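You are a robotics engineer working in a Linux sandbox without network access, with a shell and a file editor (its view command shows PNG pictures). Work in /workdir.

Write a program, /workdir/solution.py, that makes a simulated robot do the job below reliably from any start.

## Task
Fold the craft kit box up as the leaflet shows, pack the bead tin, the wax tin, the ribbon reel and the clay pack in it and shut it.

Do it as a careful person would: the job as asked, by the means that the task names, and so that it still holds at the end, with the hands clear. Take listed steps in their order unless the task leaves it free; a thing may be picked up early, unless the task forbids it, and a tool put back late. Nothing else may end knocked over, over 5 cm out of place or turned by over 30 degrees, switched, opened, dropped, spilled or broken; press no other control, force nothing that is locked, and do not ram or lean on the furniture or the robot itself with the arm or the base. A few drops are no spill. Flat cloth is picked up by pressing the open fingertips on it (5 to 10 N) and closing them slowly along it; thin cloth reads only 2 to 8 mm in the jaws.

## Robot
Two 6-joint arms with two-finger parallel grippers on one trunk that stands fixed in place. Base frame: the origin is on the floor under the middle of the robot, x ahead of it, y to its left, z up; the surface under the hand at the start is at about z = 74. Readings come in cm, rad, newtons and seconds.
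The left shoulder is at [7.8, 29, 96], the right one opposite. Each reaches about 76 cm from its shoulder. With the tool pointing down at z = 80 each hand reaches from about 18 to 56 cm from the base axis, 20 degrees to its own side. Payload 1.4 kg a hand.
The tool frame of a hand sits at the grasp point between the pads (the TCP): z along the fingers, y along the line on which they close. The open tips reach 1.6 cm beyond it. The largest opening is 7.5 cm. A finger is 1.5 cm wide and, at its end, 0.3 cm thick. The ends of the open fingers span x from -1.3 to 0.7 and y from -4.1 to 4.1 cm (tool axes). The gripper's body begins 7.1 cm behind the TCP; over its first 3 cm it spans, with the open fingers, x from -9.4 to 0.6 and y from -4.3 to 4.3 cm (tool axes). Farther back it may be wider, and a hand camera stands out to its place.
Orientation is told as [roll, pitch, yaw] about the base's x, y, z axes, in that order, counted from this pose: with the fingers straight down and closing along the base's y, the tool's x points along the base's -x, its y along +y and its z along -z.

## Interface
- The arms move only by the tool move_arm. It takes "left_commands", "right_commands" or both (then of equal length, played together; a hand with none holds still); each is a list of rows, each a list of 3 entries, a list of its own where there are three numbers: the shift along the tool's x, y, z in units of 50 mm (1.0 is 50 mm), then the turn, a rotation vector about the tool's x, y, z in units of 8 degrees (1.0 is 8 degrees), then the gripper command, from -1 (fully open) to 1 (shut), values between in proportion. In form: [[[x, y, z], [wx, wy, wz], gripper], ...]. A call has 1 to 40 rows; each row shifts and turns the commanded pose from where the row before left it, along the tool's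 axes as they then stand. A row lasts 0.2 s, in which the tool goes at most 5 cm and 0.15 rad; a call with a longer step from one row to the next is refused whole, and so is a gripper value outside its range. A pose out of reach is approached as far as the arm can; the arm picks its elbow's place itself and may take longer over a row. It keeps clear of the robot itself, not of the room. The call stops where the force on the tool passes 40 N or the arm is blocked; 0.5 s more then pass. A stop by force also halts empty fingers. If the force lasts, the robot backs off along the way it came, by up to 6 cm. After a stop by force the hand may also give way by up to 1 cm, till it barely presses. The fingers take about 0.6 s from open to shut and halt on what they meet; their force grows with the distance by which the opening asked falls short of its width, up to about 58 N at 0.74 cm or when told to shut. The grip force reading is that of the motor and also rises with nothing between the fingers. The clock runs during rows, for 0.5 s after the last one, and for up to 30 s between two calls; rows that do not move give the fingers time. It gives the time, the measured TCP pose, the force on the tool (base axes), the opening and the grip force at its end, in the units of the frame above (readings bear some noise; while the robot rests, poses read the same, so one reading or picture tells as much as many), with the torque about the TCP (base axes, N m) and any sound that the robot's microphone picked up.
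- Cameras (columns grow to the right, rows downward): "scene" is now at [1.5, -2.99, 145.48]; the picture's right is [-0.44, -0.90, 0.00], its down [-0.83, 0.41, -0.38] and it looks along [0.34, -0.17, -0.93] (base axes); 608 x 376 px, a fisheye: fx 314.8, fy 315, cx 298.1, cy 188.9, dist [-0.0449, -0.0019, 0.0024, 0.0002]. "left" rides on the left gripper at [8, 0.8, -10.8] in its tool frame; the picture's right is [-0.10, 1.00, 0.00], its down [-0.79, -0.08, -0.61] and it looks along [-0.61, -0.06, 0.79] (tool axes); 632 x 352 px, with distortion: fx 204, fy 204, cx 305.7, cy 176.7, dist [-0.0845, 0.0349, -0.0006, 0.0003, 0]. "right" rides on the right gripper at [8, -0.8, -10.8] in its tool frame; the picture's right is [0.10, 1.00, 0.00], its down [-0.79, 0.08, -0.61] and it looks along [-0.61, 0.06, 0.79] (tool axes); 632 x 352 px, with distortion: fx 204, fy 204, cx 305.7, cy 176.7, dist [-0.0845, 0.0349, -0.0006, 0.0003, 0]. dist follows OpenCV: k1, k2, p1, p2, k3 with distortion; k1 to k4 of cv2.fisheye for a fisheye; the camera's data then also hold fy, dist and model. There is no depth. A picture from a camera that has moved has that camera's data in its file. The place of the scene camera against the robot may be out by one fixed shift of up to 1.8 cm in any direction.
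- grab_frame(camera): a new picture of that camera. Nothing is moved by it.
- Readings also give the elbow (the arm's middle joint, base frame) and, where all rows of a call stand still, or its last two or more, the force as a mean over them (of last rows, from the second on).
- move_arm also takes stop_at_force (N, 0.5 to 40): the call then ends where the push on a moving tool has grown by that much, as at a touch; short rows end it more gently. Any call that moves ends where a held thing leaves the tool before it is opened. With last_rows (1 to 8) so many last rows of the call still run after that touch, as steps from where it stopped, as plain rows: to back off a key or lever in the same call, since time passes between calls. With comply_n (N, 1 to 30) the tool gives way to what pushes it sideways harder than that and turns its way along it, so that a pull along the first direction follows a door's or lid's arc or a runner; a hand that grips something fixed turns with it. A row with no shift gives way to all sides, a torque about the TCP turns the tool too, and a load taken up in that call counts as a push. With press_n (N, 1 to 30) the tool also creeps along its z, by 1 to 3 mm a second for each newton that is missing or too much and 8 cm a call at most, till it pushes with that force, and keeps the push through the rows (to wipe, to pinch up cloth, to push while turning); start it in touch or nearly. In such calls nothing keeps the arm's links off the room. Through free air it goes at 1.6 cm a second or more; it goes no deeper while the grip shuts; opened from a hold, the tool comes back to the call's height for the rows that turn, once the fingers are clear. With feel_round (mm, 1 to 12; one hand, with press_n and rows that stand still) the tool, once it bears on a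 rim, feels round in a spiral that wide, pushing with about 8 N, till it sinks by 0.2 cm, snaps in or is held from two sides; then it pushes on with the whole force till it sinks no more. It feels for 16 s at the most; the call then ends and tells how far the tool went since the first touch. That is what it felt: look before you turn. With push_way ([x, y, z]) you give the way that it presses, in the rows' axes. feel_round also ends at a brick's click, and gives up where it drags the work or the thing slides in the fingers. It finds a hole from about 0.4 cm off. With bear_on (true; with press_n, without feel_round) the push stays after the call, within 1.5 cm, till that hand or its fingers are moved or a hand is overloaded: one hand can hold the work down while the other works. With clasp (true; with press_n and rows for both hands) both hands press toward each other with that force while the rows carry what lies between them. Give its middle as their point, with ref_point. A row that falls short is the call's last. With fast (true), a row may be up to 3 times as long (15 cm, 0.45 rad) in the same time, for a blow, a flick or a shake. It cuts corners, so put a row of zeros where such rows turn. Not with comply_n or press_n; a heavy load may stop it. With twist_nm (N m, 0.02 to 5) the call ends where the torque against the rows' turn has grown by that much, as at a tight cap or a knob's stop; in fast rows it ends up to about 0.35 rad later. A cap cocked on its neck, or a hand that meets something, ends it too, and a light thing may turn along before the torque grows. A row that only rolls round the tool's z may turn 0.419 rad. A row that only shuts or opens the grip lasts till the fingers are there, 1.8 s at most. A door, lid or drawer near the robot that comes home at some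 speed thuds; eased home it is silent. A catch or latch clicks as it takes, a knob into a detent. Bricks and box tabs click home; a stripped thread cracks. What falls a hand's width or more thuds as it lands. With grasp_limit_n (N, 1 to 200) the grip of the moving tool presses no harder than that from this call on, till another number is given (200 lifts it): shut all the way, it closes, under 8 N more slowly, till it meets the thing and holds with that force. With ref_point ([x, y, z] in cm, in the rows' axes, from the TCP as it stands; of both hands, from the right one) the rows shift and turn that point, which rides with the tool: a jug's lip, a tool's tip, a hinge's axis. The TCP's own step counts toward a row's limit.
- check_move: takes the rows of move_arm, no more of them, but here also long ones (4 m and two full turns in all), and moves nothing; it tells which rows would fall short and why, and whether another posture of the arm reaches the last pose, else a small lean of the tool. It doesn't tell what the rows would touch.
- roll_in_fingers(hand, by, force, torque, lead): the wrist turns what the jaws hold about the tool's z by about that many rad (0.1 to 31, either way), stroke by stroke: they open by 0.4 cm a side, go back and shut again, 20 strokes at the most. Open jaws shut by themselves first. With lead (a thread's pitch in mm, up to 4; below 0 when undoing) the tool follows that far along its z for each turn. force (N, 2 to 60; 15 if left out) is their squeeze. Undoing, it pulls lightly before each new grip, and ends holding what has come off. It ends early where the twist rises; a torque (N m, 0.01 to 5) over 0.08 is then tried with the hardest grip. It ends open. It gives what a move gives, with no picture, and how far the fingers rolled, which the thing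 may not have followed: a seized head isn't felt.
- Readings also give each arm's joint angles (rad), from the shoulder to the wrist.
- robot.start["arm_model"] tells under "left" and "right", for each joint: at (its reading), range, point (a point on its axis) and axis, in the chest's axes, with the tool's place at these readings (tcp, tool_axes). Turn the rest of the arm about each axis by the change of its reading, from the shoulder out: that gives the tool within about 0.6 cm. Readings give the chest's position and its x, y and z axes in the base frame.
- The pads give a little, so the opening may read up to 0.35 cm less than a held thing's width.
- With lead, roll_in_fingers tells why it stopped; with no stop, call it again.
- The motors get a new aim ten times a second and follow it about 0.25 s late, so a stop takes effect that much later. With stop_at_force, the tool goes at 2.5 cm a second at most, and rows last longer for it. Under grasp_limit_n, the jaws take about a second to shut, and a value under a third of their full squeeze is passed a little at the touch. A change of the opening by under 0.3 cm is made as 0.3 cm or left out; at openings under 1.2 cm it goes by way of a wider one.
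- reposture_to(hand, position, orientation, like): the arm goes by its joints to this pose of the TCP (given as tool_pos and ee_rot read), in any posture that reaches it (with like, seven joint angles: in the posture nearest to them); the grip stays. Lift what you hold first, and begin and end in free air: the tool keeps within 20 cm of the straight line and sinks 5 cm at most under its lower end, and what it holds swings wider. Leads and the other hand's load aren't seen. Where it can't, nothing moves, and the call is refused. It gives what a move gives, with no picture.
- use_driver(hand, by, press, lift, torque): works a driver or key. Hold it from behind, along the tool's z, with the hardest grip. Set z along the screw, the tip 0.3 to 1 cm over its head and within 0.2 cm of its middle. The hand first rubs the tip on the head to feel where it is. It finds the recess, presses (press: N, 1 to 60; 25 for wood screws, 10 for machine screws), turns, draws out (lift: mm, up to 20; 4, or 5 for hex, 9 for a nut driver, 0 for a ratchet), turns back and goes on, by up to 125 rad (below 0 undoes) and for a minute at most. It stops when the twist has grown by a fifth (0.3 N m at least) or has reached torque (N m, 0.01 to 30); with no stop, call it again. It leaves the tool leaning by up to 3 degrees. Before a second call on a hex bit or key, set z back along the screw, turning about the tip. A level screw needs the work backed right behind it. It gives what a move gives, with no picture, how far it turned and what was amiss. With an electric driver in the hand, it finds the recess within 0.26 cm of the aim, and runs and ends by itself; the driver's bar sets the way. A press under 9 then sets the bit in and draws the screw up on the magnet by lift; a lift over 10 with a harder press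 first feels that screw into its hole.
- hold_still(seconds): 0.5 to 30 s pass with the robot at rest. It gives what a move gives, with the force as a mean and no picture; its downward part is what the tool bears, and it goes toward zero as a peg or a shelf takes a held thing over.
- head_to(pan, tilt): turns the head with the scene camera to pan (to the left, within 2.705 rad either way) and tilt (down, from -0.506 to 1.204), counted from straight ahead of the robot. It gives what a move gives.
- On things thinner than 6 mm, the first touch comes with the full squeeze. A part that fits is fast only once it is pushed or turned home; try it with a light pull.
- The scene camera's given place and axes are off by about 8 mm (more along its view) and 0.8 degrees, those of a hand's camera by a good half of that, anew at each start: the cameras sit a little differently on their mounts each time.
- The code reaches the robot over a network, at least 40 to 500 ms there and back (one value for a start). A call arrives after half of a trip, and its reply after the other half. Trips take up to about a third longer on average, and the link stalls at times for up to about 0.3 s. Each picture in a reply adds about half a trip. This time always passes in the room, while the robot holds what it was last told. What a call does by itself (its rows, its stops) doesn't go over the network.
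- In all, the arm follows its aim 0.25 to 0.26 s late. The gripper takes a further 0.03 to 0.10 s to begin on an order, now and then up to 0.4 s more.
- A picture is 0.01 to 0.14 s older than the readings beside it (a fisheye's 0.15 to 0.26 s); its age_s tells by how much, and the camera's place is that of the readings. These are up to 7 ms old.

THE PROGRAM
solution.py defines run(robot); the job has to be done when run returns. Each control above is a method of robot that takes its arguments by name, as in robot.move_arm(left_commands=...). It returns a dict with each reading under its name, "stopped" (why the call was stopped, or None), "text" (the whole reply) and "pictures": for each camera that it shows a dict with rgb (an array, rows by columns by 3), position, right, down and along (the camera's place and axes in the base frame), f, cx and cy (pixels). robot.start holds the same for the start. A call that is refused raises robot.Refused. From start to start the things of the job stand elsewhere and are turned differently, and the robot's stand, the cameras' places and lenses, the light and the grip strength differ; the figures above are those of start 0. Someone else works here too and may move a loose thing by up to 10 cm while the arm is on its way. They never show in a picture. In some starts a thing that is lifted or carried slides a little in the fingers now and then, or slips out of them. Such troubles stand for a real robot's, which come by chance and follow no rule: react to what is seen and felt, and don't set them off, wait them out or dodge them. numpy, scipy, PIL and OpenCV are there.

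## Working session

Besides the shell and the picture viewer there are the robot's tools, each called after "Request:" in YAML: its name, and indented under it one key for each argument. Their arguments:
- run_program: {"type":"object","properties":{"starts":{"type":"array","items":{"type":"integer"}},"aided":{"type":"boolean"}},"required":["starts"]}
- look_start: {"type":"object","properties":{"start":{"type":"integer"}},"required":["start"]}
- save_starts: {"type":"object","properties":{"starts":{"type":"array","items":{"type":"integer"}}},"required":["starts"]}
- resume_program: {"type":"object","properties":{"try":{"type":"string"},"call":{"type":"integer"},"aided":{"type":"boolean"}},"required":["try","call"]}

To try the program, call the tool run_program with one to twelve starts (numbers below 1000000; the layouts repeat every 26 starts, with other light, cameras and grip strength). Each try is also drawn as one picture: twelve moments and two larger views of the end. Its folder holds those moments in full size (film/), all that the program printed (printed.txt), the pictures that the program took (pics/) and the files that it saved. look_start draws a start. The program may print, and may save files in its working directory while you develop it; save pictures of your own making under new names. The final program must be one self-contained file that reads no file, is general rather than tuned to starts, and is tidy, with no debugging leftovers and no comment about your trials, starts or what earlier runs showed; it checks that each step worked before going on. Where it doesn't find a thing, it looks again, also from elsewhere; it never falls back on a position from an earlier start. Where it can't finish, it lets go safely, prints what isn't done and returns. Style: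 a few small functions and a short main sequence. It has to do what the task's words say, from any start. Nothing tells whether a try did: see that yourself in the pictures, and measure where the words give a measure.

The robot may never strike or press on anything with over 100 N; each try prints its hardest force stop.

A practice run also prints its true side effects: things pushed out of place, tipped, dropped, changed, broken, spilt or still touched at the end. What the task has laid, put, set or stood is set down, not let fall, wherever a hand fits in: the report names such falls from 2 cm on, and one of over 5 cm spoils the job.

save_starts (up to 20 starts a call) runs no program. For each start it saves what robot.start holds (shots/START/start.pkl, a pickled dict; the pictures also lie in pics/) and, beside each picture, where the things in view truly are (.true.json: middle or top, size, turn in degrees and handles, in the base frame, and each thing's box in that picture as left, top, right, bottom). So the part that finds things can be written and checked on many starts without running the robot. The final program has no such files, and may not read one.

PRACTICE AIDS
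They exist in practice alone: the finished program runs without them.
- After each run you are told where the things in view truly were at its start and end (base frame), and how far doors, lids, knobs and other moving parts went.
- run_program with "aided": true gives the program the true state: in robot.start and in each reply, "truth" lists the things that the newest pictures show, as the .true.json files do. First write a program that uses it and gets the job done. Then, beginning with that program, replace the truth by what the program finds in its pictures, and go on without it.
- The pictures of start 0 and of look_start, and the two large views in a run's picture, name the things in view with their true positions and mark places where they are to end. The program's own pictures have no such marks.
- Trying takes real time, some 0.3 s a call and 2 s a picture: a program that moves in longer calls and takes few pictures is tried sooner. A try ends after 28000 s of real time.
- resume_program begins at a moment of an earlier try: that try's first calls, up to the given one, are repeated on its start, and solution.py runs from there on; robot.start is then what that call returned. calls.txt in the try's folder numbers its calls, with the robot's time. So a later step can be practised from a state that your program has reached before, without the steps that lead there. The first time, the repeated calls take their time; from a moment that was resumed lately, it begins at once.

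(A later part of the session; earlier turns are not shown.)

```bash
cd /workdir && sed -n '/== front/,$p' runs/069_start5024/log.txt | cut -c1-200; awk '$1>=285 && $1<=372' runs/069_start5024/moves.txt | cut -c1-190
```

```text
== front c290 t620 real 864
   plans l16:(-1,87,(10,20,30,45,60,80,88,60,40
   look 64 l True -0.1,-0.6,-1.2,0.0 {'F': '98/89', 'T': '72/80'}
   look 65 ls True 0.0,-0.6,0.6,-7.0 {'F': '97/89', 'T': '71/80'}
 tip c298 t646 #65 [33.1 11.7 y113 t7] B14 L-2
== back c298 t646 real 897
   look 66 l True -0.0,-0.8,-0.3,-7.0 {'F': '97/89', 'T': '70/80'}
   look 67 ls True -0.1,-0.7,-0.5,0.0 {'F': '96/89', 'T': '70/80'}
   slide l0 33,11,114 37,6,104 37,6,104
   look 68 l True -0.1,-0.4,-0.3,0.0 {'T': '70/80'}
   look 69 ls True -0.1,-0.5,0.5,0.0 {'T': '70/80'}
 catch c316 t686 #69 [36.6 6.7 y102] B21 rw25
   look 70 l True -0.2,-0.4,0.7,0.0 {'T': '70/80'}
   look 71 ls True -0.2,-0.7,0.0,0.0 {'T': '71/80'}
 catch c327 t715 #71 [36.7 6.6 y103] rw72
   look 72 l True -0.3,-0.6,0.4,0.0 {'T': '71/80'}
   look 73 ls True -0.2,-0.6,-0.2,0.0 {'T': '71/80'}
 overfold c336 t739 #73 [34.9 4.4 y106] rw58
   look 74 l True -0.4,-0.7,0.1,0.0 {'F': '96/89', 'T': '71/80', 'lfe': '82/89'}
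   look 75 ls True -0.3,-0.2,2.1,-4.0 {'F': '96/89', 'T': '70/80', 'lfe': '82/89'}
   slide l0 35,4,106 43,12,116 43,12,117
   look 76 l True -0.5,-0.1,1.1,-4.0 {'T': '69/80'}
   look 77 ls True -0.0,-0.5,1.3,0.0 {'T': '70/80'}
 overfold c352 t778 #77 [42.0 13.2 y106] LS90 rw55
   look 78 l True -0.3,-0.9,0.6,0.0 {'F': '95/89', 'T': '70/80'}
   look 79 ls True 0.3,-0.3,0.5,-3.0 {'F': '95/89', 'T': '70/80'}
   slide l2 42,13,107 52,21,167 51,21,166
   look 80 l True -0.0,-0.1,-0.6,-3.0 {'T': '70/80'}
   look 81 ls True -0.3,-0.4,0.2,0.0 {'T': '70/80'}
 overfold c368 t816 #81 [50.5 20.9 y161] 
   blame l -0.1,0.7,2.0,0.7,1.6,-0.4
   look 82 l True -0.4,-0.5,0.1,0.0 {'F': '95/89', 'T': '70/80'}
   look 83 ls True -0.4,-0.5,-0.1,0.0 {'F': '95/89', 'T': '70/80', 'lfe': '82/89'}
   slide l0 50,21,161 49,18,141 49,18,142
   look 84 l True -0.4,-0.4,-0.6,0.0 {'T': '70/80'}
   look 85 ls True -0.1,-0.6,0.1,0.0 {'T': '70/80'}
 overfold c384 t853 #85 [48.6 18.1 y135] 
   blame l -0.1,0.7,1.8,0.8,1.7,-0.8
   look 86 l True -0.2,-0.5,-0.0,0.0 {'T': '70/80'}
   look 87 ls True -0.0,-0.6,0.3,0.0 {'T': '70/80'}
 overfold c393 t877 #87 [47.6 18.3 y127] 
   blame l -0.1,0.8,1.7,0.8,1.7,-1.0
   look 88 l True -0.1,-0.9,-0.3,0.0 {'F': '95/89', 'T': '70/80'}
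   look 89 ls True -0.2,-0.4,-0.7,0.0 {'F': '95/89', 'T': '70/80'}
   slide l2 48,18,127 55,27,187 55,27,187
   look 90 l True -0.4,-0.5,-0.9,0.0 {'T': '70/80'}
   look 91 ls True -0.3,-0.3,-0.1,0.0 {'T': '70/80'}
 overfold c409 t916 #91 [55.1 26.9 y-170] rw72
   look 92 l True -0.4,-0.5,0.1,0.0 {'T': '70/80'}
   look 93 ls True -0.2,-0.5,-0.0,0.0 {'T': '70/80'}
 catch c420 t946 #93 [55.5 27.1 y-172] lw25
   look 94 l True -0.3,-0.5,-0.1,0.0 {'T': '70/80'}
   look 95 ls True -0.3,-0.4,-0.2,0.0 {'T': '70/80'}
 catch c431 t975 #95 [55.6 26.6 y-172] lw81
   look 96 l True -0.4,-0.5,-0.1,0.0 {'T': '70/80'}
   look 97 ls True -0.5,-0.5,-0.2,0.0 {'T': '70/80'}
 overfold c440 t998 #97 [55.7 26.6 y-172] lw96
   look 98 l True -0.3,-0.5,-0.4,0.0 {'T': '70/80'}
   look 99 ls True -0.4,-0.4,-0.1,0.0 {'T': '70/80'}
   slide l2 55,26,188 58,33,208 59,33,209
   look 100 l True -0.6,-0.5,-0.9,0.0 {'T': '70/80'}
   STOP 454 stopped in row 2 (left hand): the held thing left the tool; the commanded pose is now the measured one
   blame l 0.4,0.5,2.3,0.3,1.5,-0.8
   HALTED c454 stopped in row 2 (le
   look 101 s True -0.4,-0.4,0.3,0.0 {'T': '70/80', 'tk': '45/24'}
   look 102 s True -0.4,-0.4,0.3,0.0 {'T': '69/80', 'tk': '42/24'}
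   look 103 s True -0.4,-0.4,0.3,0.0 {'T': '69/80', 'tk': '42/24'}
== tuck c461 t1047 real 1376
== down c461 t1047 real 1376
   look 104 s True -0.4,-0.4,0.4,0.0 {'T': '69/80', 'tk': '42/24'}
   sighted 462 scene ribbon reel 12 False 61.9,-0.8,27.6 true 72.1,8.9,75.3 y90
 pick c468 bead tin l6 30.0,4.8 True w4.7 dz0.6 F6
   look 107 l True -0.3,-0.4,-0.3,0.0 {'T': '69/80'}
   close True 4.1,3.8
 lay c477 bead tin l0 3.70,3.25 h-135 True dz0.2 F6
   look 109 s True -0.4,-0.4,0.1,0.0 {'T': '69/80', 'tk': '42/24'}
   lies bead True 4.2,3.4 4.3,3.4,1.2
   sighted 479 scene ribbon reel 12 False 61.9,-0.8,27.6 true 72.1,8.9,75.3 y90
   sighted 481 left ribbon reel 11 True 68.9,7.6,0.0 true 72.1,8.9,75.3 y90
 pick c481 ribbon reel l10 45.0,4.6 False w7.5 None
FAILED the ribbon reel is out of reach
last [59.2 33.6 y-151] tk24
end real 1414
285 r rows 18 t614.9 at 36.7,2.7,84.0 miss -0.3,0.0,0.0 lead 0.2,-0.1,-0.5 1 deg want 0,0,0 F -2,-2,-1 w0.0/0.0 g41 [34.7 9.4 y113] 
287 r rows 13 t618.7 at 36.6,2.4,78.5 miss -0.8,-0.3,-0.6 lead -2.1,-1.5,-6.0 7 deg want 0,0,-18 F -1,2,22 w0.0/0.0 g42 [34.7 9.4 y113] T81 I98
288 r rows 5 t620.4 at 37.5,3.0,83.9 miss 0.1,0.4,-0.1 lead 0.1,-0.2,1.3 1 deg want 0,0,0 F 0,0,-1 w0.0/0.0 g42 [34.7 9.4 y113] 
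291 r rows 26 t628.6 at 28.7,-27.9,98.1 miss -0.3,0.1,0.1 lead -0.5,-0.0,0.0 1 deg want 0,0,0 F 1,2,1 w0.0/0.0 g42 [34.7 9.4 y113] 
292 l rows 14 t632.2 at 44.0,8.7,82.4 miss 0.2,-0.4,-0.0 lead 0.3,0.1,-0.6 1 deg want 0,0,0 F -2,2,-0 w4.0/4.0 g0 [34.7 9.4 y113] 
294 l rows 10 t635.7 at 43.8,9.2,77.0 miss 0.0,-0.0,0.6 lead -0.3,0.4,-1.7 1 deg want 0,0,0 F -1,2,4 w0.2/0.0 g54 [34.8 9.5 y112] 
295 l rows 36 t643.6 at 41.7,13.1,81.9 miss -0.6,0.1,-0.9 lead -0.5,0.4,-0.5 3 deg want 0,0,-3 F -2,1,-1 w0.2/0.0 g54 [33.5 11.5 y113 t25] B1
296 l rows 9 t646.2 at 41.4,15.8,87.9 miss 0.3,-0.2,0.2 lead 0.1,0.1,1.0 1 deg want 0,0,0 F 0,0,-1 w3.0/3.0 g0 [33.1 11.7 y113 t7] B14 L-2
299 l rows 8 t650.5 at 40.4,16.4,82.4 miss -0.1,-0.2,0.0 lead -0.0,0.2,-0.3 1 deg want 0,0,0 F -2,1,0 w4.0/4.0 g0 [33.1 11.7 y113 t7] 
301 l rows 10 t654.1 at 40.4,16.1,76.2 miss -0.1,-0.1,-0.2 lead -0.4,0.5,-0.8 1 deg want 0,0,0 F 2,-0,3 w0.2/0.0 g54 [33.1 11.6 y114 t8] B11
302 l rows 9 t656.5 at 45.7,9.8,76.7 miss 0.5,-0.2,0.2 lead -0.6,0.3,-0.6 2 deg want 0,0,0 F -3,1,-1 w0.2/0.0 g54 [37.9 7.0 y104 t9] 
303 l rows 9 t659.4 at 45.8,10.0,82.1 miss 0.2,-0.2,-0.3 lead 0.2,0.2,1.6 2 deg want 0,0,0 F -0,1,-0 w3.0/3.0 g0 [37.6 7.1 y104] B20
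306 l rows 10 t662.9 at 38.2,26.3,82.9 miss -0.1,-0.2,-0.2 lead 0.3,0.5,0.6 2 deg want 0,0,0 F 2,-1,0 w7.5/7.5 g0 [37.6 7.1 y104] 
308 l rows 14 t666.7 at 37.8,28.3,74.0 miss -0.0,-0.4,-0.3 lead -0.6,-1.1,-5.5 7 deg want 0,0,-24 F -5,-2,27 w7.4/7.5 g0 [37.6 7.1 y104 t20] B0 L0
309 l rows 4 t673.0 at 38.0,28.4,73.9 miss 0.1,-0.4,-0.4 lead -0.7,-1.2,-5.5 7 deg want 0,0,-24 F -3,-2,27 w6.5/4.9 g11 [38.1 7.2 y104 t20] 
310 l rows 22 t678.0 at 38.5,28.1,73.6 miss 0.2,-0.8,-0.7 lead -10.3,1.1,-6.3 24 deg want -4,-1,-24 F 7,3,20 w4.4/4.3 g8 [38.0 7.1 y104 t20] rw56
311 l rows 7 t680.1 at 40.0,28.1,74.5 miss 1.6,-0.8,0.2 lead -11.8,0.7,-6.6 29 deg want -4,-1,-24 F 9,4,18 w3.6/0.0 g14 [37.3 6.8 y104 t21] rw44
312 l rows 3 t681.9 at 39.5,27.9,74.2 miss 1.1,-1.0,-0.1 lead -3.4,0.1,-2.2 9 deg want 0,0,-12 F 3,0,4 w3.6/3.6 g0 [37.0 6.6 y104 t20] rw25
313 l rows 10 t684.5 at 39.5,27.8,74.2 miss 1.1,-1.1,-0.1 lead -3.3,0.2,-3.0 9 deg want 0,0,-12 F 0,-1,11 w7.5/7.5 g0 [36.9 6.6 y104 t21] 
314 l rows 8 t686.8 at 39.7,24.6,84.8 miss 0.4,-0.3,0.0 lead -0.2,-0.1,1.0 1 deg want 0,0,0 F 0,-0,-1 w7.5/7.5 g0 [36.6 6.7 y102] B21
317 l rows 4 t692.1 at 37.9,25.5,83.7 miss -0.0,-0.1,0.1 lead -0.0,0.1,-0.4 1 deg want 0,0,0 F -1,1,1 w7.5/7.5 g0 [36.6 6.7 y102] 
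319 l rows 14 t695.9 at 36.5,27.5,74.2 miss -0.3,-0.7,-0.1 lead -0.3,-1.2,-5.5 6 deg want 0,0,-24 F -7,-1,27 w7.4/7.5 g0 [36.6 6.7 y102 t20] B1
320 l rows 4 t702.2 at 36.9,27.6,74.1 miss 0.1,-0.6,-0.2 lead -0.7,-1.2,-5.5 7 deg want 0,0,-24 F -2,-2,28 w6.5/4.9 g11 [36.9 6.8 y102 t21] 
321 l rows 22 t707.2 at 36.9,27.4,73.5 miss -0.3,-0.9,-0.8 lead -10.0,1.6,-5.9 24 deg want -4,-1,-24 F 4,-0,23 w2.4/2.4 g0 [36.9 6.8 y102 t21] rw116
322 l rows 6 t709.1 at 37.6,27.3,74.2 miss 0.4,-1.0,-0.1 lead -9.5,0.6,-5.5 25 deg want -4,-1,-24 F 4,2,16 w0.5/0.0 g11 [36.9 6.8 y102 t21] rw134
323 l rows 3 t710.4 at 38.2,27.3,74.4 miss 1.0,-0.9,0.1 lead -3.4,0.0,-2.3 9 deg want 0,0,-12 F 2,-0,6 w2.6/2.6 g0 [36.8 6.6 y103 t21] rw100
324 l rows 12 t713.4 at 38.2,27.2,74.3 miss 1.0,-1.1,-0.0 lead -3.2,0.3,-3.1 9 deg want 0,0,-12 F 0,-1,11 w7.4/7.5 g0 [36.7 6.6 y103 t21] rw72
325 l rows 8 t715.7 at 38.5,23.9,84.8 miss 0.4,-0.4,0.1 lead -0.1,-0.0,0.9 1 deg want 0,0,0 F 0,1,-0 w7.5/7.5 g0 [36.7 6.6 y103] B21
328 l rows 4 t721.1 at 37.7,25.2,83.8 miss -0.1,-0.1,0.1 lead 0.0,0.1,-0.4 1 deg want 0,0,0 F -2,0,0 w7.5/7.5 g0 [36.7 6.6 y103] 
330 l rows 16 t725.3 at 34.3,27.1,74.3 miss -0.3,-0.4,-0.0 lead -3.2,-0.5,-4.1 8 deg want 0,0,-20 F -1,-2,24 w7.5/7.5 g1 [36.6 6.0 y104 t21] B0 rw56
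331 l rows 35 t733.0 at 36.4,26.4,75.1 miss 1.7,-1.1,0.8 lead -4.7,0.3,-3.1 11 deg want 0,0,-14 F 2,1,14 w2.9/2.6 g12 [35.6 4.6 y108 t21] rw60
332 l rows 1 t734.6 at 36.0,26.2,74.9 miss 1.4,-1.3,0.6 lead -4.6,0.6,-3.1 11 deg want 0,0,-14 F 2,2,12 w3.0/2.9 g10 [35.2 4.5 y108 t21] rw62
333 l rows 11 t737.5 at 35.5,26.2,74.3 miss 0.8,-1.3,0.0 lead -3.1,0.4,-3.1 8 deg want 0,0,-14 F -1,-3,15 w7.4/7.5 g0 [35.1 4.4 y108 t21] rw58
334 l rows 8 t739.8 at 35.9,23.4,84.8 miss 0.4,-0.2,0.1 lead -0.1,-0.2,0.8 1 deg want 0,0,0 F 1,0,-0 w7.5/7.5 g0 [34.9 4.4 y106] B21
337 l rows 10 t746.5 at 26.1,-1.1,82.7 miss -0.1,-0.4,0.2 lead -0.3,0.3,-1.2 1 deg want 0,0,0 F -0,-0,0 w4.0/4.0 g0 [34.9 4.4 y106] 
339 l rows 10 t750.2 at 26.4,-0.9,76.4 miss -0.1,-0.2,-0.0 lead -0.2,0.7,-1.0 1 deg want 0,0,0 F 0,-1,3 w0.2/0.0 g54 [35.0 4.3 y105 t4] B17
340 l rows 17 t754.2 at 35.5,6.0,76.5 miss -0.5,-0.4,0.1 lead 0.4,0.5,-0.5 1 deg want 0,0,0 F -1,2,-0 w0.2/0.0 g54 [42.9 12.4 y115 t3] 
341 l rows 9 t756.9 at 35.5,5.9,82.4 miss 0.1,-0.2,-0.0 lead 0.0,-0.3,1.1 2 deg want 0,0,0 F -0,0,-2 w3.0/3.0 g0 [43.2 12.4 y115 t4] 
344 l rows 10 t760.4 at 39.5,31.4,83.9 miss 0.1,0.1,0.1 lead 0.2,0.2,0.9 1 deg want 0,0,0 F 2,-0,-1 w7.5/7.5 g0 [43.2 12.4 y115 t4] L-2
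346 l rows 16 t764.6 at 35.7,32.5,74.2 miss -0.6,-0.4,-0.1 lead -2.7,-1.1,-4.4 7 deg want 0,0,-20 F 0,-2,25 w7.4/7.5 g0 [43.2 12.3 y115 t21] B0 L0 rw44
347 l rows 35 t772.3 at 35.8,32.4,74.3 miss -0.5,-0.4,0.0 lead -2.5,-0.8,-2.6 7 deg want 0,0,-14 F -1,-1,16 w2.6/2.6 g0 [43.3 12.3 y115 t21] rw55
348 l rows 1 t773.1 at 35.8,32.5,74.3 miss -0.5,-0.4,0.0 lead -2.6,-0.9,-2.7 7 deg want 0,0,-14 F -1,-0,16 w2.6/2.6 g0 [43.3 12.3 y115 t21] 
349 l rows 12 t776.2 at 35.9,32.5,74.3 miss -0.5,-0.3,0.0 lead -1.7,-0.9,-3.2 8 deg want 0,0,-14 F -2,-1,15 w7.5/7.5 g0 [43.3 12.3 y115 t21] 
350 l rows 8 t778.5 at 38.5,29.0,84.7 miss 0.3,-0.3,-0.0 lead -0.0,-0.1,1.0 1 deg want 0,0,0 F 0,1,-0 w7.5/7.5 g0 [42.0 13.2 y106] B21
353 l rows 10 t785.5 at 50.7,14.2,82.5 miss -0.1,-0.1,0.2 lead -0.3,-0.3,-0.7 1 deg want 0,0,0 F -2,0,-0 w4.0/4.0 g0 [42.0 13.2 y106] 
355 l rows 9 t788.9 at 50.8,12.7,76.5 miss 0.1,-0.2,0.1 lead -0.6,0.2,-1.4 1 deg want 0,0,0 F 0,-0,5 w0.2/0.0 g54 [42.1 13.2 y107 t3] B18
356 l rows 17 t793.0 at 55.5,28.5,76.4 miss -0.4,-0.7,-0.0 lead 0.5,1.0,0.6 4 deg want 0,0,0 F 2,-1,1 w0.2/0.0 g54 [50.8 21.0 y165 t4] 
357 l rows 9 t795.7 at 54.4,29.8,82.0 miss -0.1,-0.3,-0.3 lead -0.4,0.6,0.8 0 deg want 0,0,0 F 2,0,1 w3.0/3.0 g0 [50.7 21.0 y165 t3] B20
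360 l rows 8 t798.8 at 34.1,30.6,83.8 miss -0.3,-0.2,-0.0 lead -0.4,0.5,0.5 1 deg want 0,0,0 F 1,-0,-1 w7.5/7.5 g0 [50.7 21.0 y165 t3] 
362 l rows 16 t803.1 at 30.9,29.2,74.1 miss -0.2,-0.6,-0.2 lead 0.8,-0.6,-3.6 6 deg want 0,0,-20 F -0,-1,24 w7.5/7.5 g0 [50.8 21.0 y165 t22] B0 rw44
363 l rows 35 t810.7 at 30.9,29.3,74.2 miss -0.2,-0.5,-0.1 lead 0.4,-1.2,-2.9 6 deg want 0,0,-14 F -1,-0,16 w2.6/2.6 g0 [50.8 21.0 y165 t22] rw55
364 l rows 1 t811.6 at 30.9,29.2,74.2 miss -0.2,-0.5,-0.1 lead 0.9,-1.5,-3.0 7 deg want 0,0,-14 F -0,1,16 w2.6/2.6 g0 [50.8 21.0 y165 t22] 
365 l rows 12 t814.6 at 31.0,29.4,74.2 miss -0.0,-0.4,-0.1 lead 2.0,-0.9,-1.8 7 deg want 0,0,-14 F -0,-1,13 w7.5/7.5 g0 [50.8 21.0 y165 t22] 
366 l rows 8 t816.9 at 35.4,28.5,84.8 miss 0.4,-0.2,0.0 lead -0.2,-0.2,0.3 1 deg want 0,0,0 F 0,1,0 w7.5/7.5 g0 [50.5 20.9 y161] B22
369 l rows 9 t823.3 at 45.1,12.0,82.7 miss -0.2,-0.3,0.3 lead -0.1,-0.1,-0.7 1 deg want 0,0,0 F -3,1,0 w4.0/4.0 g0 [50.5 20.9 y161] 
371 l rows 9 t826.8 at 45.2,12.2,76.5 miss -0.1,-0.5,0.1 lead -0.4,0.6,-1.3 1 deg want 0,0,0 F -1,0,4 w0.2/0.0 g54 [50.3 20.2 y161 t5] B17
372 l rows 9 t829.5 at 42.1,11.9,76.6 miss 0.2,-0.4,0.2 lead -0.1,0.1,0.2 1 deg want 0,0,0 F 2,-1,1 w0.2/0.0 g54 [49.6 18.0 y142 t5] 
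```

```bash
cd /workdir && for d in runs/06[3-9]_start*; do echo -n "$(basename $d): "; awk '/== front/{f=1} /== back/{f=0} f&&/plans/{p=$0} f&&/ tip /{sub(/ *plans /,"",p); printf "%s %s | ", substr(p,1,45), $0}' $d/log.txt | sed 's/tip c[0-9]* t[0-9]* #[0-9]*//g' | cut -c1-130; echo; done | grep -v ': $' | grep .
```

```text
063_start0: l27:(1,87,(10,20,30,45,60,72,80,60,32)   [41.0 6.9 y44] B27 LS90 | 
063_start1: l32:(-1,87,(10,20,30,45,60,72,80,60,32   [33.5 2.4 y108 t3] B19 | 
063_start11:    [30.5 32.3 y-80] B31 LS90 | 
063_start14: l17:(1,87,(10,20,30,45,60,72,80,60,32)   [37.7 0.5 y90] B27 LS92 | 
063_start17:    [37.6 32.1 y-71] B31 lbe89 | 
063_start18:    [33.0 27.5 y-84] B25 RS91 | 
063_start20: l19:(1,87,(10,20,30,45,60,72,80,60,32)   [40.1 0.8 y83] B27 LS91 | l19:(1,87,(10,20,30,45,60,72,80,60,32)   [40.3 0.9 y82] B30 | 
063_start24: l20:(1,87,(10,20,30,45,60,80,88,60,40)   [29.9 32.3 y-77] B30 rbe89 | 
063_start25:    [31.1 32.8 y-79] B30 | 
063_start4: l45:(1,87,(10,20,30,45,60,64,72,60,24)   [30.8 33.3 y-51] B24 LS90 lbe90 | 
064_start17:    [42.8 32.3 y-86] B31 RS91 | 
064_start20: l17:(1,87,(10,20,30,45,60,80,88,60,40)   [39.4 4.4 y96] B30 LS92 | 
064_start23: l56:(1,87,(10,20,30,45,60,64,72,60,24)   [31.5 24.1 y-47] B24 lbe92 | 
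064_start28: l22:(1,87,(10,20,30,45,60,72,80,60,32)   [40.8 0.4 y45] B27 | 
064_start31: l16:(-1,87,(10,20,30,45,60,80,88,60,40   [47.1 26.2 y-93] B31 | 
064_start32:    [34.5 9.6 y113 t8] B18 L-1 RS90 rw2 | 
064_start33:    [39.6 4.4 y50] B31 LS90 rbe86 | 
064_start34: l21:(1,87,(10,20,30,45,60,72,80,60,32)   [43.2 7.5 y57] B27 LS91 | 
064_start36: l15:(1,87,(10,20,30,45,60,80,88,60,40)   [30.7 33.4 y-77] B31 rbe90 | 
064_start38: r35:(-1,87,(10,20,30,45,60,64,72,60,24   [37.9 13.8 y-44] B24 | 
064_start45: l19:(1,87,(10,20,30,45,60,72,80,60,32)   [36.3 7.2 y86] B27 LS90 | 
065_start26:    [40.3 29.8 y-90] B31 | 
065_start27: l17:(-1,87,(10,20,30,45,60,72,80,60,32   [30.6 4.1 y102 t5] B18 rbe87 | 
065_start29:    [36.6 0.8 y92] B30 LS92 | 
065_start33: l27:(1,87,(10,20,30,45,60,72,80,60,32)   [38.9 5.4 y51] I105 B27 | 
065_start35: l29:(-1,87,(10,20,30,45,60,80,88,60,40   [29.6 10.1 y63] B30 lbe89 | 
065_start39: l16:(1,87,(10,20,30,45,60,80,88,60,40)   [31.1 31.7 y-83] B31 | 
065_start40: l17:(-1,87,(10,20,30,45,60,72,80,60,32   [29.9 5.5 y103] T88 I92 B19 L-2 rbe85 | l17:(-1,87,(10,20,30,45,60,72,80,60,32   [34.3 5.
065_start41:    [36.8 1.3 y91] B30 LS92 rbe88 | 
065_start42: l20:(1,87,(10,20,30,45,60,72,80,60,32)   [49.9 3.5 y85] B27 LS92 lbe90 | 
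065_start47:    [40.6 15.5 y60] B30 LS91 | 
065_start48: l51:(-1,87,(10,20,30,45,60,64,72,60,24   [32.0 -2.0 y57] B24 | 
065_start50:    [42.1 29.9 y-83] B31 RS90 | 
066_start30: l44:(1,87,(10,20,30,45,60,64,72,60,24)   [30.4 32.6 y-47] B24 | 
066_start33: l22:(1,87,(10,20,30,45,60,72,80,60,32)   [39.7 4.7 y47] B27 LS91 | 
066_start37: l22:(1,87,(10,20,30,45,60,72,80,60,32)   [30.6 32.3 y-72] B27 LS90 | 
066_start41: l16:(1,87,(10,20,30,45,60,80,88,60,40)   [36.7 1.6 y90] T84 I96 B30 LS92 rbe86 | 
066_start42: l18:(1,87,(10,20,30,45,60,72,80,60,32)   [49.6 4.3 y86] B27 LS91 | 
066_start43:    [40.0 24.3 y-104] B31 | 
066_start44:    [32.2 32.3 y-78] B30 rbe88 | 
066_start46:    [38.3 3.8 y98] T87 I93 B26 LS91 RS89 rbe85 | 
066_start49: l71:(1,87,(10,20,30,45,60,64,72,60,24)   [32.1 26.3 y-59] B24 | 
066_start50: l26:(-1,87,(10,20,30,45,60,72,80,60,32   [30.7 9.3 y57] B27 RS90 | 
066_start51: l22:(1,87,(10,20,30,45,60,72,80,60,32)   [31.2 32.0 y-71] B28 LS90 | 
069_start47: l16:(1,87,(10,20,30,45,60,80,88,60,40)   [40.6 9.3 y51] B30 L0 | 
069_start5000: l22:(1,87,(10,20,30,45,60,72,80,60,32)   [42.8 4.4 y51] B27 LS91 | 
069_start5006:    [41.9 8.5 y55] B30 LS90 | 
069_start5012:    [37.4 4.1 y93] B30 LS91 lbe90 | 
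069_start5015: r61:(-1,87,(10,20,30,45,60,64,72,60,24   [42.1 11.6 y-38] B24 RS90 rbe88 | 
069_start5018: l16:(1,87,(10,20,30,45,60,80,88,60,40)   [34.8 6.3 y94] B30 L0 LS91 lw2 RS90 | 
069_start5019:    [29.1 7.4 y114 t10] B14 | l18:(-1,87,(10,20,30,45,60,72,80,60,32   [30.5 6.2 y96] B30 | 
069_start5024: l16:(-1,87,(10,20,30,45,60,80,88,60,40   [33.1 11.7 y113 t7] B14 L-2 | 
069_start5026: l21:(1,87,(10,20,30,45,60,72,80,60,32)   [40.5 4.5 y60] B28 | 
069_start5027: l40:(-1,87,(10,20,30,45,60,64,72,60,24   [29.8 8.8 y49] B24 | 
069_start5030: r36:(-1,87,(10,20,30,45,60,72,80,60,32   [37.8 15.2 y-49] B27 RS90 | 
069_start5039: l17:(1,87,(10,20,30,45,60,80,88,60,40)   [39.2 10.3 y64] B31 LS91 | 
```

```bash
cd /workdir && for d in runs/06[4569]_start*; do echo -n "$(basename $d): "; awk '/== back/{f=1} /== tuck/{f=0} f' $d/log.txt | grep -E "^ (catch|overfold)|HALTED" | sed -E 's/ c[0-9]+ t[0-9]+ #[0-9]+ \[[^]]*\]//; s/ (B|L|LS|RS|lbe|rbe|lfe|rfe|F|T|I)-?[0-9]+//g; s/catch/c/; s/overfold/O/; s/ +HALTED c[0-9]+ (.{7}).*/ H(\1)/' | tr '\n' ' ' | tr -s ' '; echo; done | grep -v ': $'
```

```text
064_start17:  c rw24 c rw74 O rw94 H(stopped) c lw36 c lw76 O lw93 c tk19 c tk34 c tk57 
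064_start20:  c lw25 c lw77 O lw93 c rw29 c rw86 O rw99 c tk31 c tk60 
064_start23:  c rw27 c rw75 O rw96 c lw26 c lw69 O lw91 c tk23 c tk50 
064_start28:  H(stopped) c lw78 O lw96 c rw22 c rw74 O rw90 c tk27 c tk60 
064_start31:  c lw24 c lw68 O lw91 c rw28 c rw75 O rw93 c tk26 c tk58 O lw97 
064_start32:  c rw29 c rw80 O rw98 c lw18 c lw31 c lw84 O lw97 c tk26 c tk55 
064_start33:  c c c c rw26 c rw88 O rw97 c lw31 c lw91 c tk27 c tk60 
064_start34:  c rw29 c rw90 O rw99 c lw17 c lw31 c lw71 O lw87 H(stopped) c tk61 
064_start36:  c lw19 c lw35 c lw72 O lw91 c rw27 c rw74 O rw94 H(stopped) c tk38 
064_start38:  H(stopped) c lw23 H(stopped) c lw76 O lw94 c rw25 c rw76 O rw94 c tk28 c tk58 
064_start45:  H(stopped) c lw74 O lw94 c rw24 c rw72 O rw88 H(stopped) H(stopped) 
065_start26:  c lw26 c lw73 O lw94 c rw25 c rw74 O rw94 c tk25 c tk57 
065_start27:  c rw17 c rw32 c rw76 O rw92 c H(stopped) c lw74 O lw93 H(stopped) 
065_start29:  H(stopped) c rw79 O rw97 c lw30 c lw89 O lw98 H(stopped) c tk37 
065_start33:  c c rw6 c rw34 c rw92 c lw17 c lw33 c lw83 O lw94 H(stopped) H(stopped) c tk59 H(the box) H(the box) H(the box) H(the box) H(the box) H(the box) H(the box) H(the box) H(the box) H(the box) H(the box) H(the box) H(the box) H(the box) H(the box) H(the box) H(the box) H(the box) H(the box) H(the box) H(the box) H(the box) H(the box) H(the box) H(the box) H(the box) H(the box) H(the box) 
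065_start35:  c lw16 c lw32 c lw80 O lw95 c rw24 c rw79 O rw94 c tk26 c tk58 O lw98 
065_start39:  c lw28 c lw77 O lw96 c rw18 c rw36 c rw85 O rw97 c tk31 c tk59 
065_start40:  H(stopped) c rw62 O rw58 O rw48 c rw90 H(stopped) c lw40 c lw86 O lw97 c tk25 c tk53 
065_start41:  c rw24 c rw38 c rw84 O rw97 c lw27 c lw86 O lw98 H(stopped) H(stopped) c tk61 
065_start42:  c lw18 c lw33 c lw79 O lw93 c c c c c c c c c rw12 c rw36 c rw84 O rw95 c tk26 c tk60 
065_start47:  c rw3 H(stopped) c rw71 O rw92 c lw25 c lw72 O lw91 H(stopped) c tk45 
065_start48:  H(stopped) c rw68 O rw94 H(stopped) H(stopped) c lw82 O lw94 H(stopped) c tk58 
065_start50:  c rw27 c rw81 O rw95 c lw24 c lw68 O lw92 c tk24 c tk56 
066_start30:  H(stopped) c lw79 O lw94 c rw6 c rw28 c rw76 O rw94 c tk21 c tk34 c tk56 
066_start33:  c c c c c rw30 c rw91 O rw99 c lw21 c lw68 O lw89 H(stopped) c tk59 
066_start37:  c lw19 c lw36 c lw71 O lw93 c rw25 c rw80 O rw96 H(stopped) c tk57 
066_start41:  H(stopped) c rw68 O rw94 c lw19 c lw36 c lw79 O lw95 H(stopped) c tk55 O lw99 
066_start42:  c lw19 c lw35 c lw85 O lw95 c rw22 c rw79 O rw96 H(stopped) c tk58 
066_start43:  c lw19 c lw36 c lw76 O lw93 c rw25 c rw78 O rw95 H(stopped) c tk54 
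066_start44:  c lw19 c lw34 c lw70 O lw92 c rw20 c rw41 c rw88 O rw99 c tk24 H(stopped) c tk62 
066_start46:  c rw29 c rw87 O rw99 H(stopped) c lw76 O lw95 c tk25 c tk58 
066_start49:  H(stopped) c lw77 O lw90 c c c H(stopped) c rw36 c rw80 O rw95 H(stopped) c tk32 c tk55 
066_start50:  c lw18 c lw23 c lw27 c lw33 c lw38 c lw81 O lw94 c rw26 c rw76 O rw95 H(stopped) c tk34 c tk59 
066_start51:  c lw21 c lw72 O lw94 c rw26 c rw76 O rw94 c tk25 c tk54 
069_start47:  c rw10 c rw27 c rw78 O rw94 c lw23 c lw68 O lw92 H(stopped) c tk54 
069_start5000:  c lw22 c lw71 O lw92 c rw31 c rw88 O rw98 H(stopped) H(stopped) c tk60 
069_start5006:  H(stopped) c rw73 O rw94 c lw17 H(stopped) c tk5 lw80 O lw96 c tk24 c tk51 
069_start5012:  c rw28 c rw84 O rw98 H(stopped) H(stopped) c lw89 O lw99 c tk29 c tk60 
069_start5015:  c rw22 c rw40 c rw87 O rw97 H(stopped) c lw78 O lw93 c tk14 H(stopped) c tk57 
069_start5018:  H(stopped) c rw82 O rw97 c lw23 c lw67 O lw86 c tk22 c tk35 c tk57 
069_start5019:  c rw23 c rw71 O rw92 c lw29 c lw89 c tk25 c tk59 
069_start5024:  c rw25 c rw72 O rw58 O rw55 O O O O rw72 c lw25 c lw81 O lw96 H(stopped) 
069_start5026:  c rw28 c rw90 c lw28 c lw80 O lw95 H(stopped) c tk57 c rw78 O rw101 
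069_start5027:  c lw16 c lw30 c lw80 O lw96 c rw25 c rw79 O rw94 c tk25 c tk59 
069_start5030:  H(stopped) c lw77 O lw94 c rw11 c rw28 c rw73 O rw94 c tk26 c tk55 
069_start5039:  c rw3 c rw26 c rw68 O rw91 c lw20 c lw40 c lw88 c tk23 c tk51 O lw97 
```

```bash
cd /workdir && cat dev/mock.py | head -80; cat tmp/whole.txt; sed -n 1,60p dev/vt.py
```

```text
# dry run without the simulator: python3 dev/mock.py "<python statements using job>" starts...
exec(open('/workdir/dev/vt.py').read())
import traceback, os
SEED = int(os.environ.get('SEED', 0)); NOISE = SEED > 0
class Fake:
    class Refused(Exception): pass
    def __init__(s, st):
        s.start = start(st); s.r = {k: v for k, v in s.start.items() if k != 'pictures'}; s.calls = s.rows = 0; s.least = 9; s.worst = {}
        s.pose = {n: (vec(*s.r[n + '_tool_pos']), Rotation.from_euler('xyz', s.r[n + '_ee_rot']).as_matrix() @ DOWN) for n in ('left', 'right')}
    def out(s):
        for n, (p, R) in s.pose.items(): s.r[n + '_tool_pos'], s.r[n + '_ee_rot'] = p, Rotation.from_matrix(R @ DOWN).as_euler('xyz')
        s.calls += 1; s.r['time_s'] += .9; return dict(s.r)
    def note(s, k, v, *more):
        if v < s.worst.get(k, (99,))[0]: s.worst[k] = (round(float(v), 2), s.tag, *more)
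    def move_arm(s, left_commands=None, right_commands=None, **o):
        assert not (left_commands and right_commands) or len(left_commands) == len(right_commands)
        for i in range(len(left_commands or right_commands)):
            for n, rows in (('left', left_commands), ('right', right_commands)):
                if not rows: continue
                assert 1 <= len(rows) <= 40
                d, w, g = rows[i]; assert np.linalg.norm(d) <= 1 and np.linalg.norm(w) * np.radians(8) <= .15 and -1 <= g <= 1
                p, R = s.pose[n]; s.pose[n] = p + R @ vec(*d) * 5, R @ Rotation.from_rotvec(vec(*w) * np.radians(8)).as_matrix()
                s.r['text'] = ''; s.r[n + '_gripper_width'] = max((1 - g) / 2 * OPEN, s.thick)
                if g == 1 and s.tag == 'lay': s.zs.append((s.pose[n][0] + s.pose[n][1] @ TIP)[2])
                s.note('slack', slack(inverse(1 if n == 'left' else -1, *s.pose[n])))
            balls = [arm_balls(sd, inverse(sd, *s.pose[n]), s.r[n + '_gripper_width']) for n, sd in (('left', 1), ('right', -1))]
            s.note('apart', apart(*balls)); c = np.array([s.room.clearance(b, False) - RADII for b in balls]); i = np.unravel_index(c.argmin(), c.shape); s.note('room', c.min(), i[1], np.array(balls)[i].round())
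            s.rows += 1; s.r['time_s'] += .2
        return s.out()
    thick = .3; tag = ''
    def reposture_to(s, hand, position, orientation): s.pose[hand] = vec(*position), Rotation.from_euler('xyz', orientation).as_matrix() @ DOWN; return s.out()
    def head_to(s, **k): return s.out()
    def hold_still(s, **k): return s.out()
def mock_look(s, *arms, scene=True):
    s.looks += len(arms or s.busy()) + scene; g = s.sight.guesses[0 if len(s.sight.guesses) in (2, 4) and 'tilt' not in s.sight.guesses[0] and 'inner' not in s.sight.guesses[0] and not any('ear' in k for k in s.sight.guesses[0]) else -1]; g = {**g, 'tilt': 0, 'back': g['tilt']} if g.get('tilt') else g; s.sight.guesses = ({},)
    s.sight.box = s.box.folded(**{k: np.float64(min(a, s.box.angles[k] + 55) if k in FLAPS and 'lid' not in g else min(a, 88) if k in EARS else a) for k, a in g.items()})
Arm.miss = lambda s: np.zeros(3)
Job.look = mock_look
_sl, _ar = Job.slide, Job.arrange
def sl(s, plan, goal): s.notes.append('>%s%.0f(%d,%d,%d)' % (plan.arm.name[0], plan.cost, goal.x, goal.y, goal.yaw)); s.rig.robot.tag = 'slide'; _sl(s, plan, goal); s.sight.box = s.box.changed(dict(zip(('x', 'y', 'yaw'), NOISE * s.rng.normal(0, (.7, .7, 1.5)))))
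def ar(s, *a, **k):
    t = time.time(); n = sys._getframe(1).f_code.co_name; p = _ar(s, *a, **k); s.rig.robot.tag = n; s.slow = max(s.slow, time.time() - t)
    s.notes.append('+'.join('%s%.0f' % (x.arm.name[0], x.cost) for x in p)); return p
Job.slide, Job.arrange = sl, ar
def mock_sighted(s, view, supply, span):
    if supply in s.packed:
        if span == 0 and NOISE: b = s.packed[supply]; s.packed[supply] = Box(*(vec(b.x, b.y) + s.job.rng.normal(0, 0.4 if s.tries['nudge', supply] else 0.9, 2)), b.yaw)
        return True
    t = LAY[s.job.st][supply.name]; d = s.job.room.tray - s.job.tray0; s.loose[supply] = Box(t['centre'][0] + d[0], t['centre'][1] + d[1], t['yaw'] % 180 * (supply.length > supply.width)); return True
Packer.sighted = mock_sighted
Sight.view = lambda s, c: None
Sight.update = lambda s, v: True
_de = Arm.descend
Arm.descend = lambda s, g: _de(s, g) * 0
_nu = Packer.nudge
def nu(s, x): s.job.notes.append('NUDGE'); _nu(s, x); s.rig.robot.thick = .3
Packer.nudge = nu
find_tray = lambda *a: None
Packer.track_tray = lambda s: None
_pu, _ld = Packer.pick_up, Packer.lay_down
def pu(s, supply, plan): s.rig.robot.thick = plan.notes[1]; s.rig.robot.tag = 'pick'; s.job.notes.append('%s:%s%.0f/%d' % (supply.name[0], plan.arm.name[0], plan.cost, plan.notes[0])); return _pu(s, supply, plan)
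def ld(s, *a): s.rig.robot.tag = 'lay'; s.rig.robot.zs = []; r = _ld(s, *a); z = np.array(s.rig.robot.zs); s.job.notes.append('hi%d/%d^%.0f' % ((z > 79.5).sum(), len(z), z.max() - 74)); s.rig.robot.thick = .3; return r
Packer.pick_up, Packer.lay_down = pu, ld
_dt = Packer.draw_tray
def dt(s, spot): s.job.notes.append('DRAW'); s.rig.robot.tag = 'draw'; _dt(s, spot)
Packer.draw_tray = dt
DONE = dict(front=90, top=80, inner=100, **{k: 88 for k in [*EARS, *SIDES.values()]})
OPENBOX = {**DONE, 'back': 32, 'left wing': 92, 'right wing': 92, 'tuck': 48}
_st = seat_tabs
def seat_tabs(job): _st(job); job.rig.clicks = 2
def mock(st, **angles):
    T = LAY[st]; f = Fake(st); job = Job(f); job.notes, job.looks, job.slow = [], 0, 0
    job.sight.box = true_box(T).folded(**angles); t = T['supplies tray']; l = [v for k, v in T.items() if 'leaflet' in k or 'stand' in k]
    job.rng = np.random.default_rng(SEED * 100 + st)
    f.room = job.room = Room(vec(*t['centre'][:2], t['yaw'] % 90) + NOISE * job.rng.normal(0, (.8, .8, 1)), LEAF[st] + NOISE * job.rng.normal(0, (1.5, 1.5, 2)), TAB[st])
    for arm in job.rig.arms: arm.go(Way(vec(29, 28 * arm.side, TABLE + 24), DOWN, TIP, OPEN, np.zeros(3)), step=3)
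    f.worst = {}; job.st, job.tray0 = st, job.room.tray.copy(); return job
TAB = pickle.load(open('/workdir/tmp/tab.pkl', 'rb'))
LEAF = pickle.load(open('/workdir/tmp/leaf.pkl', 'rb'))
if __name__ == '__main__' and len(sys.argv) > 1:
raise_flaps(job, SIDES.values(), 86); job.notes.append('|'); fold_ears(job); job.notes.append('|'); fold_front(job); job.notes.append('|'); crease_back(job); job.notes.append('|'); fold_lid_flaps(job); job.notes.append('|'); set_down(job); job.notes.append('|'); pack_supplies(job); job.notes.append('|'); shut_lid(job)
import glob,pickle,sys,time,json
for f in sorted(glob.glob('/workdir/dev/p[0-5]_*.py')): exec(compile(open(f).read(),f,'exec'))
exec(open('/workdir/dev/truth.py').read())
class Replay(Rig):
    def __init__(s, r): s.reply = r; s.clicks = 0; s.arms = s.left, s.right = Arm(s, 'left'), Arm(s, 'right')
    def picture(s, camera): return s.P if hasattr(s, 'P') else s.reply['pictures'][camera]
    def at(s, shot): s.reply, s.P = shot['r'], shot['P']; return shot['camera']
def start(st): return pickle.load(open(f'/workdir/shots/{st}/start.pkl','rb'))
LAY=pickle.load(open('/workdir/tmp/lay.pkl','rb'))
def sheet(ims, cols, f='tmp/a.png'):
    h, w = ims[0].shape[:2]; ims = [cv2.resize(i, (w, h)) for i in ims]; ims += [ims[0] * 0] * (-len(ims) % cols)
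    cv2.imwrite(f, np.vstack([np.hstack(ims[i:i + cols]) for i in range(0, len(ims), cols)]))
def shots(r): return pickle.load(open(f'/workdir/runs/{r}/shots.pkl', 'rb'))
def views_of(s): return [View(*v[:4], np.vstack([np.pad(h, ((0, len(RADII) - len(h)), (0, 0)), constant_values=999) for h in np.split(v[4], 2)])) for v in s['views']]
def sight_of(s):
    g = Sight(type('R', (), dict(arms=()))); g.box, g.errors, g.doubt = Box(*s['pre'][0]), *s['pre'][1:]; g.guesses = s['guesses']; return g
```

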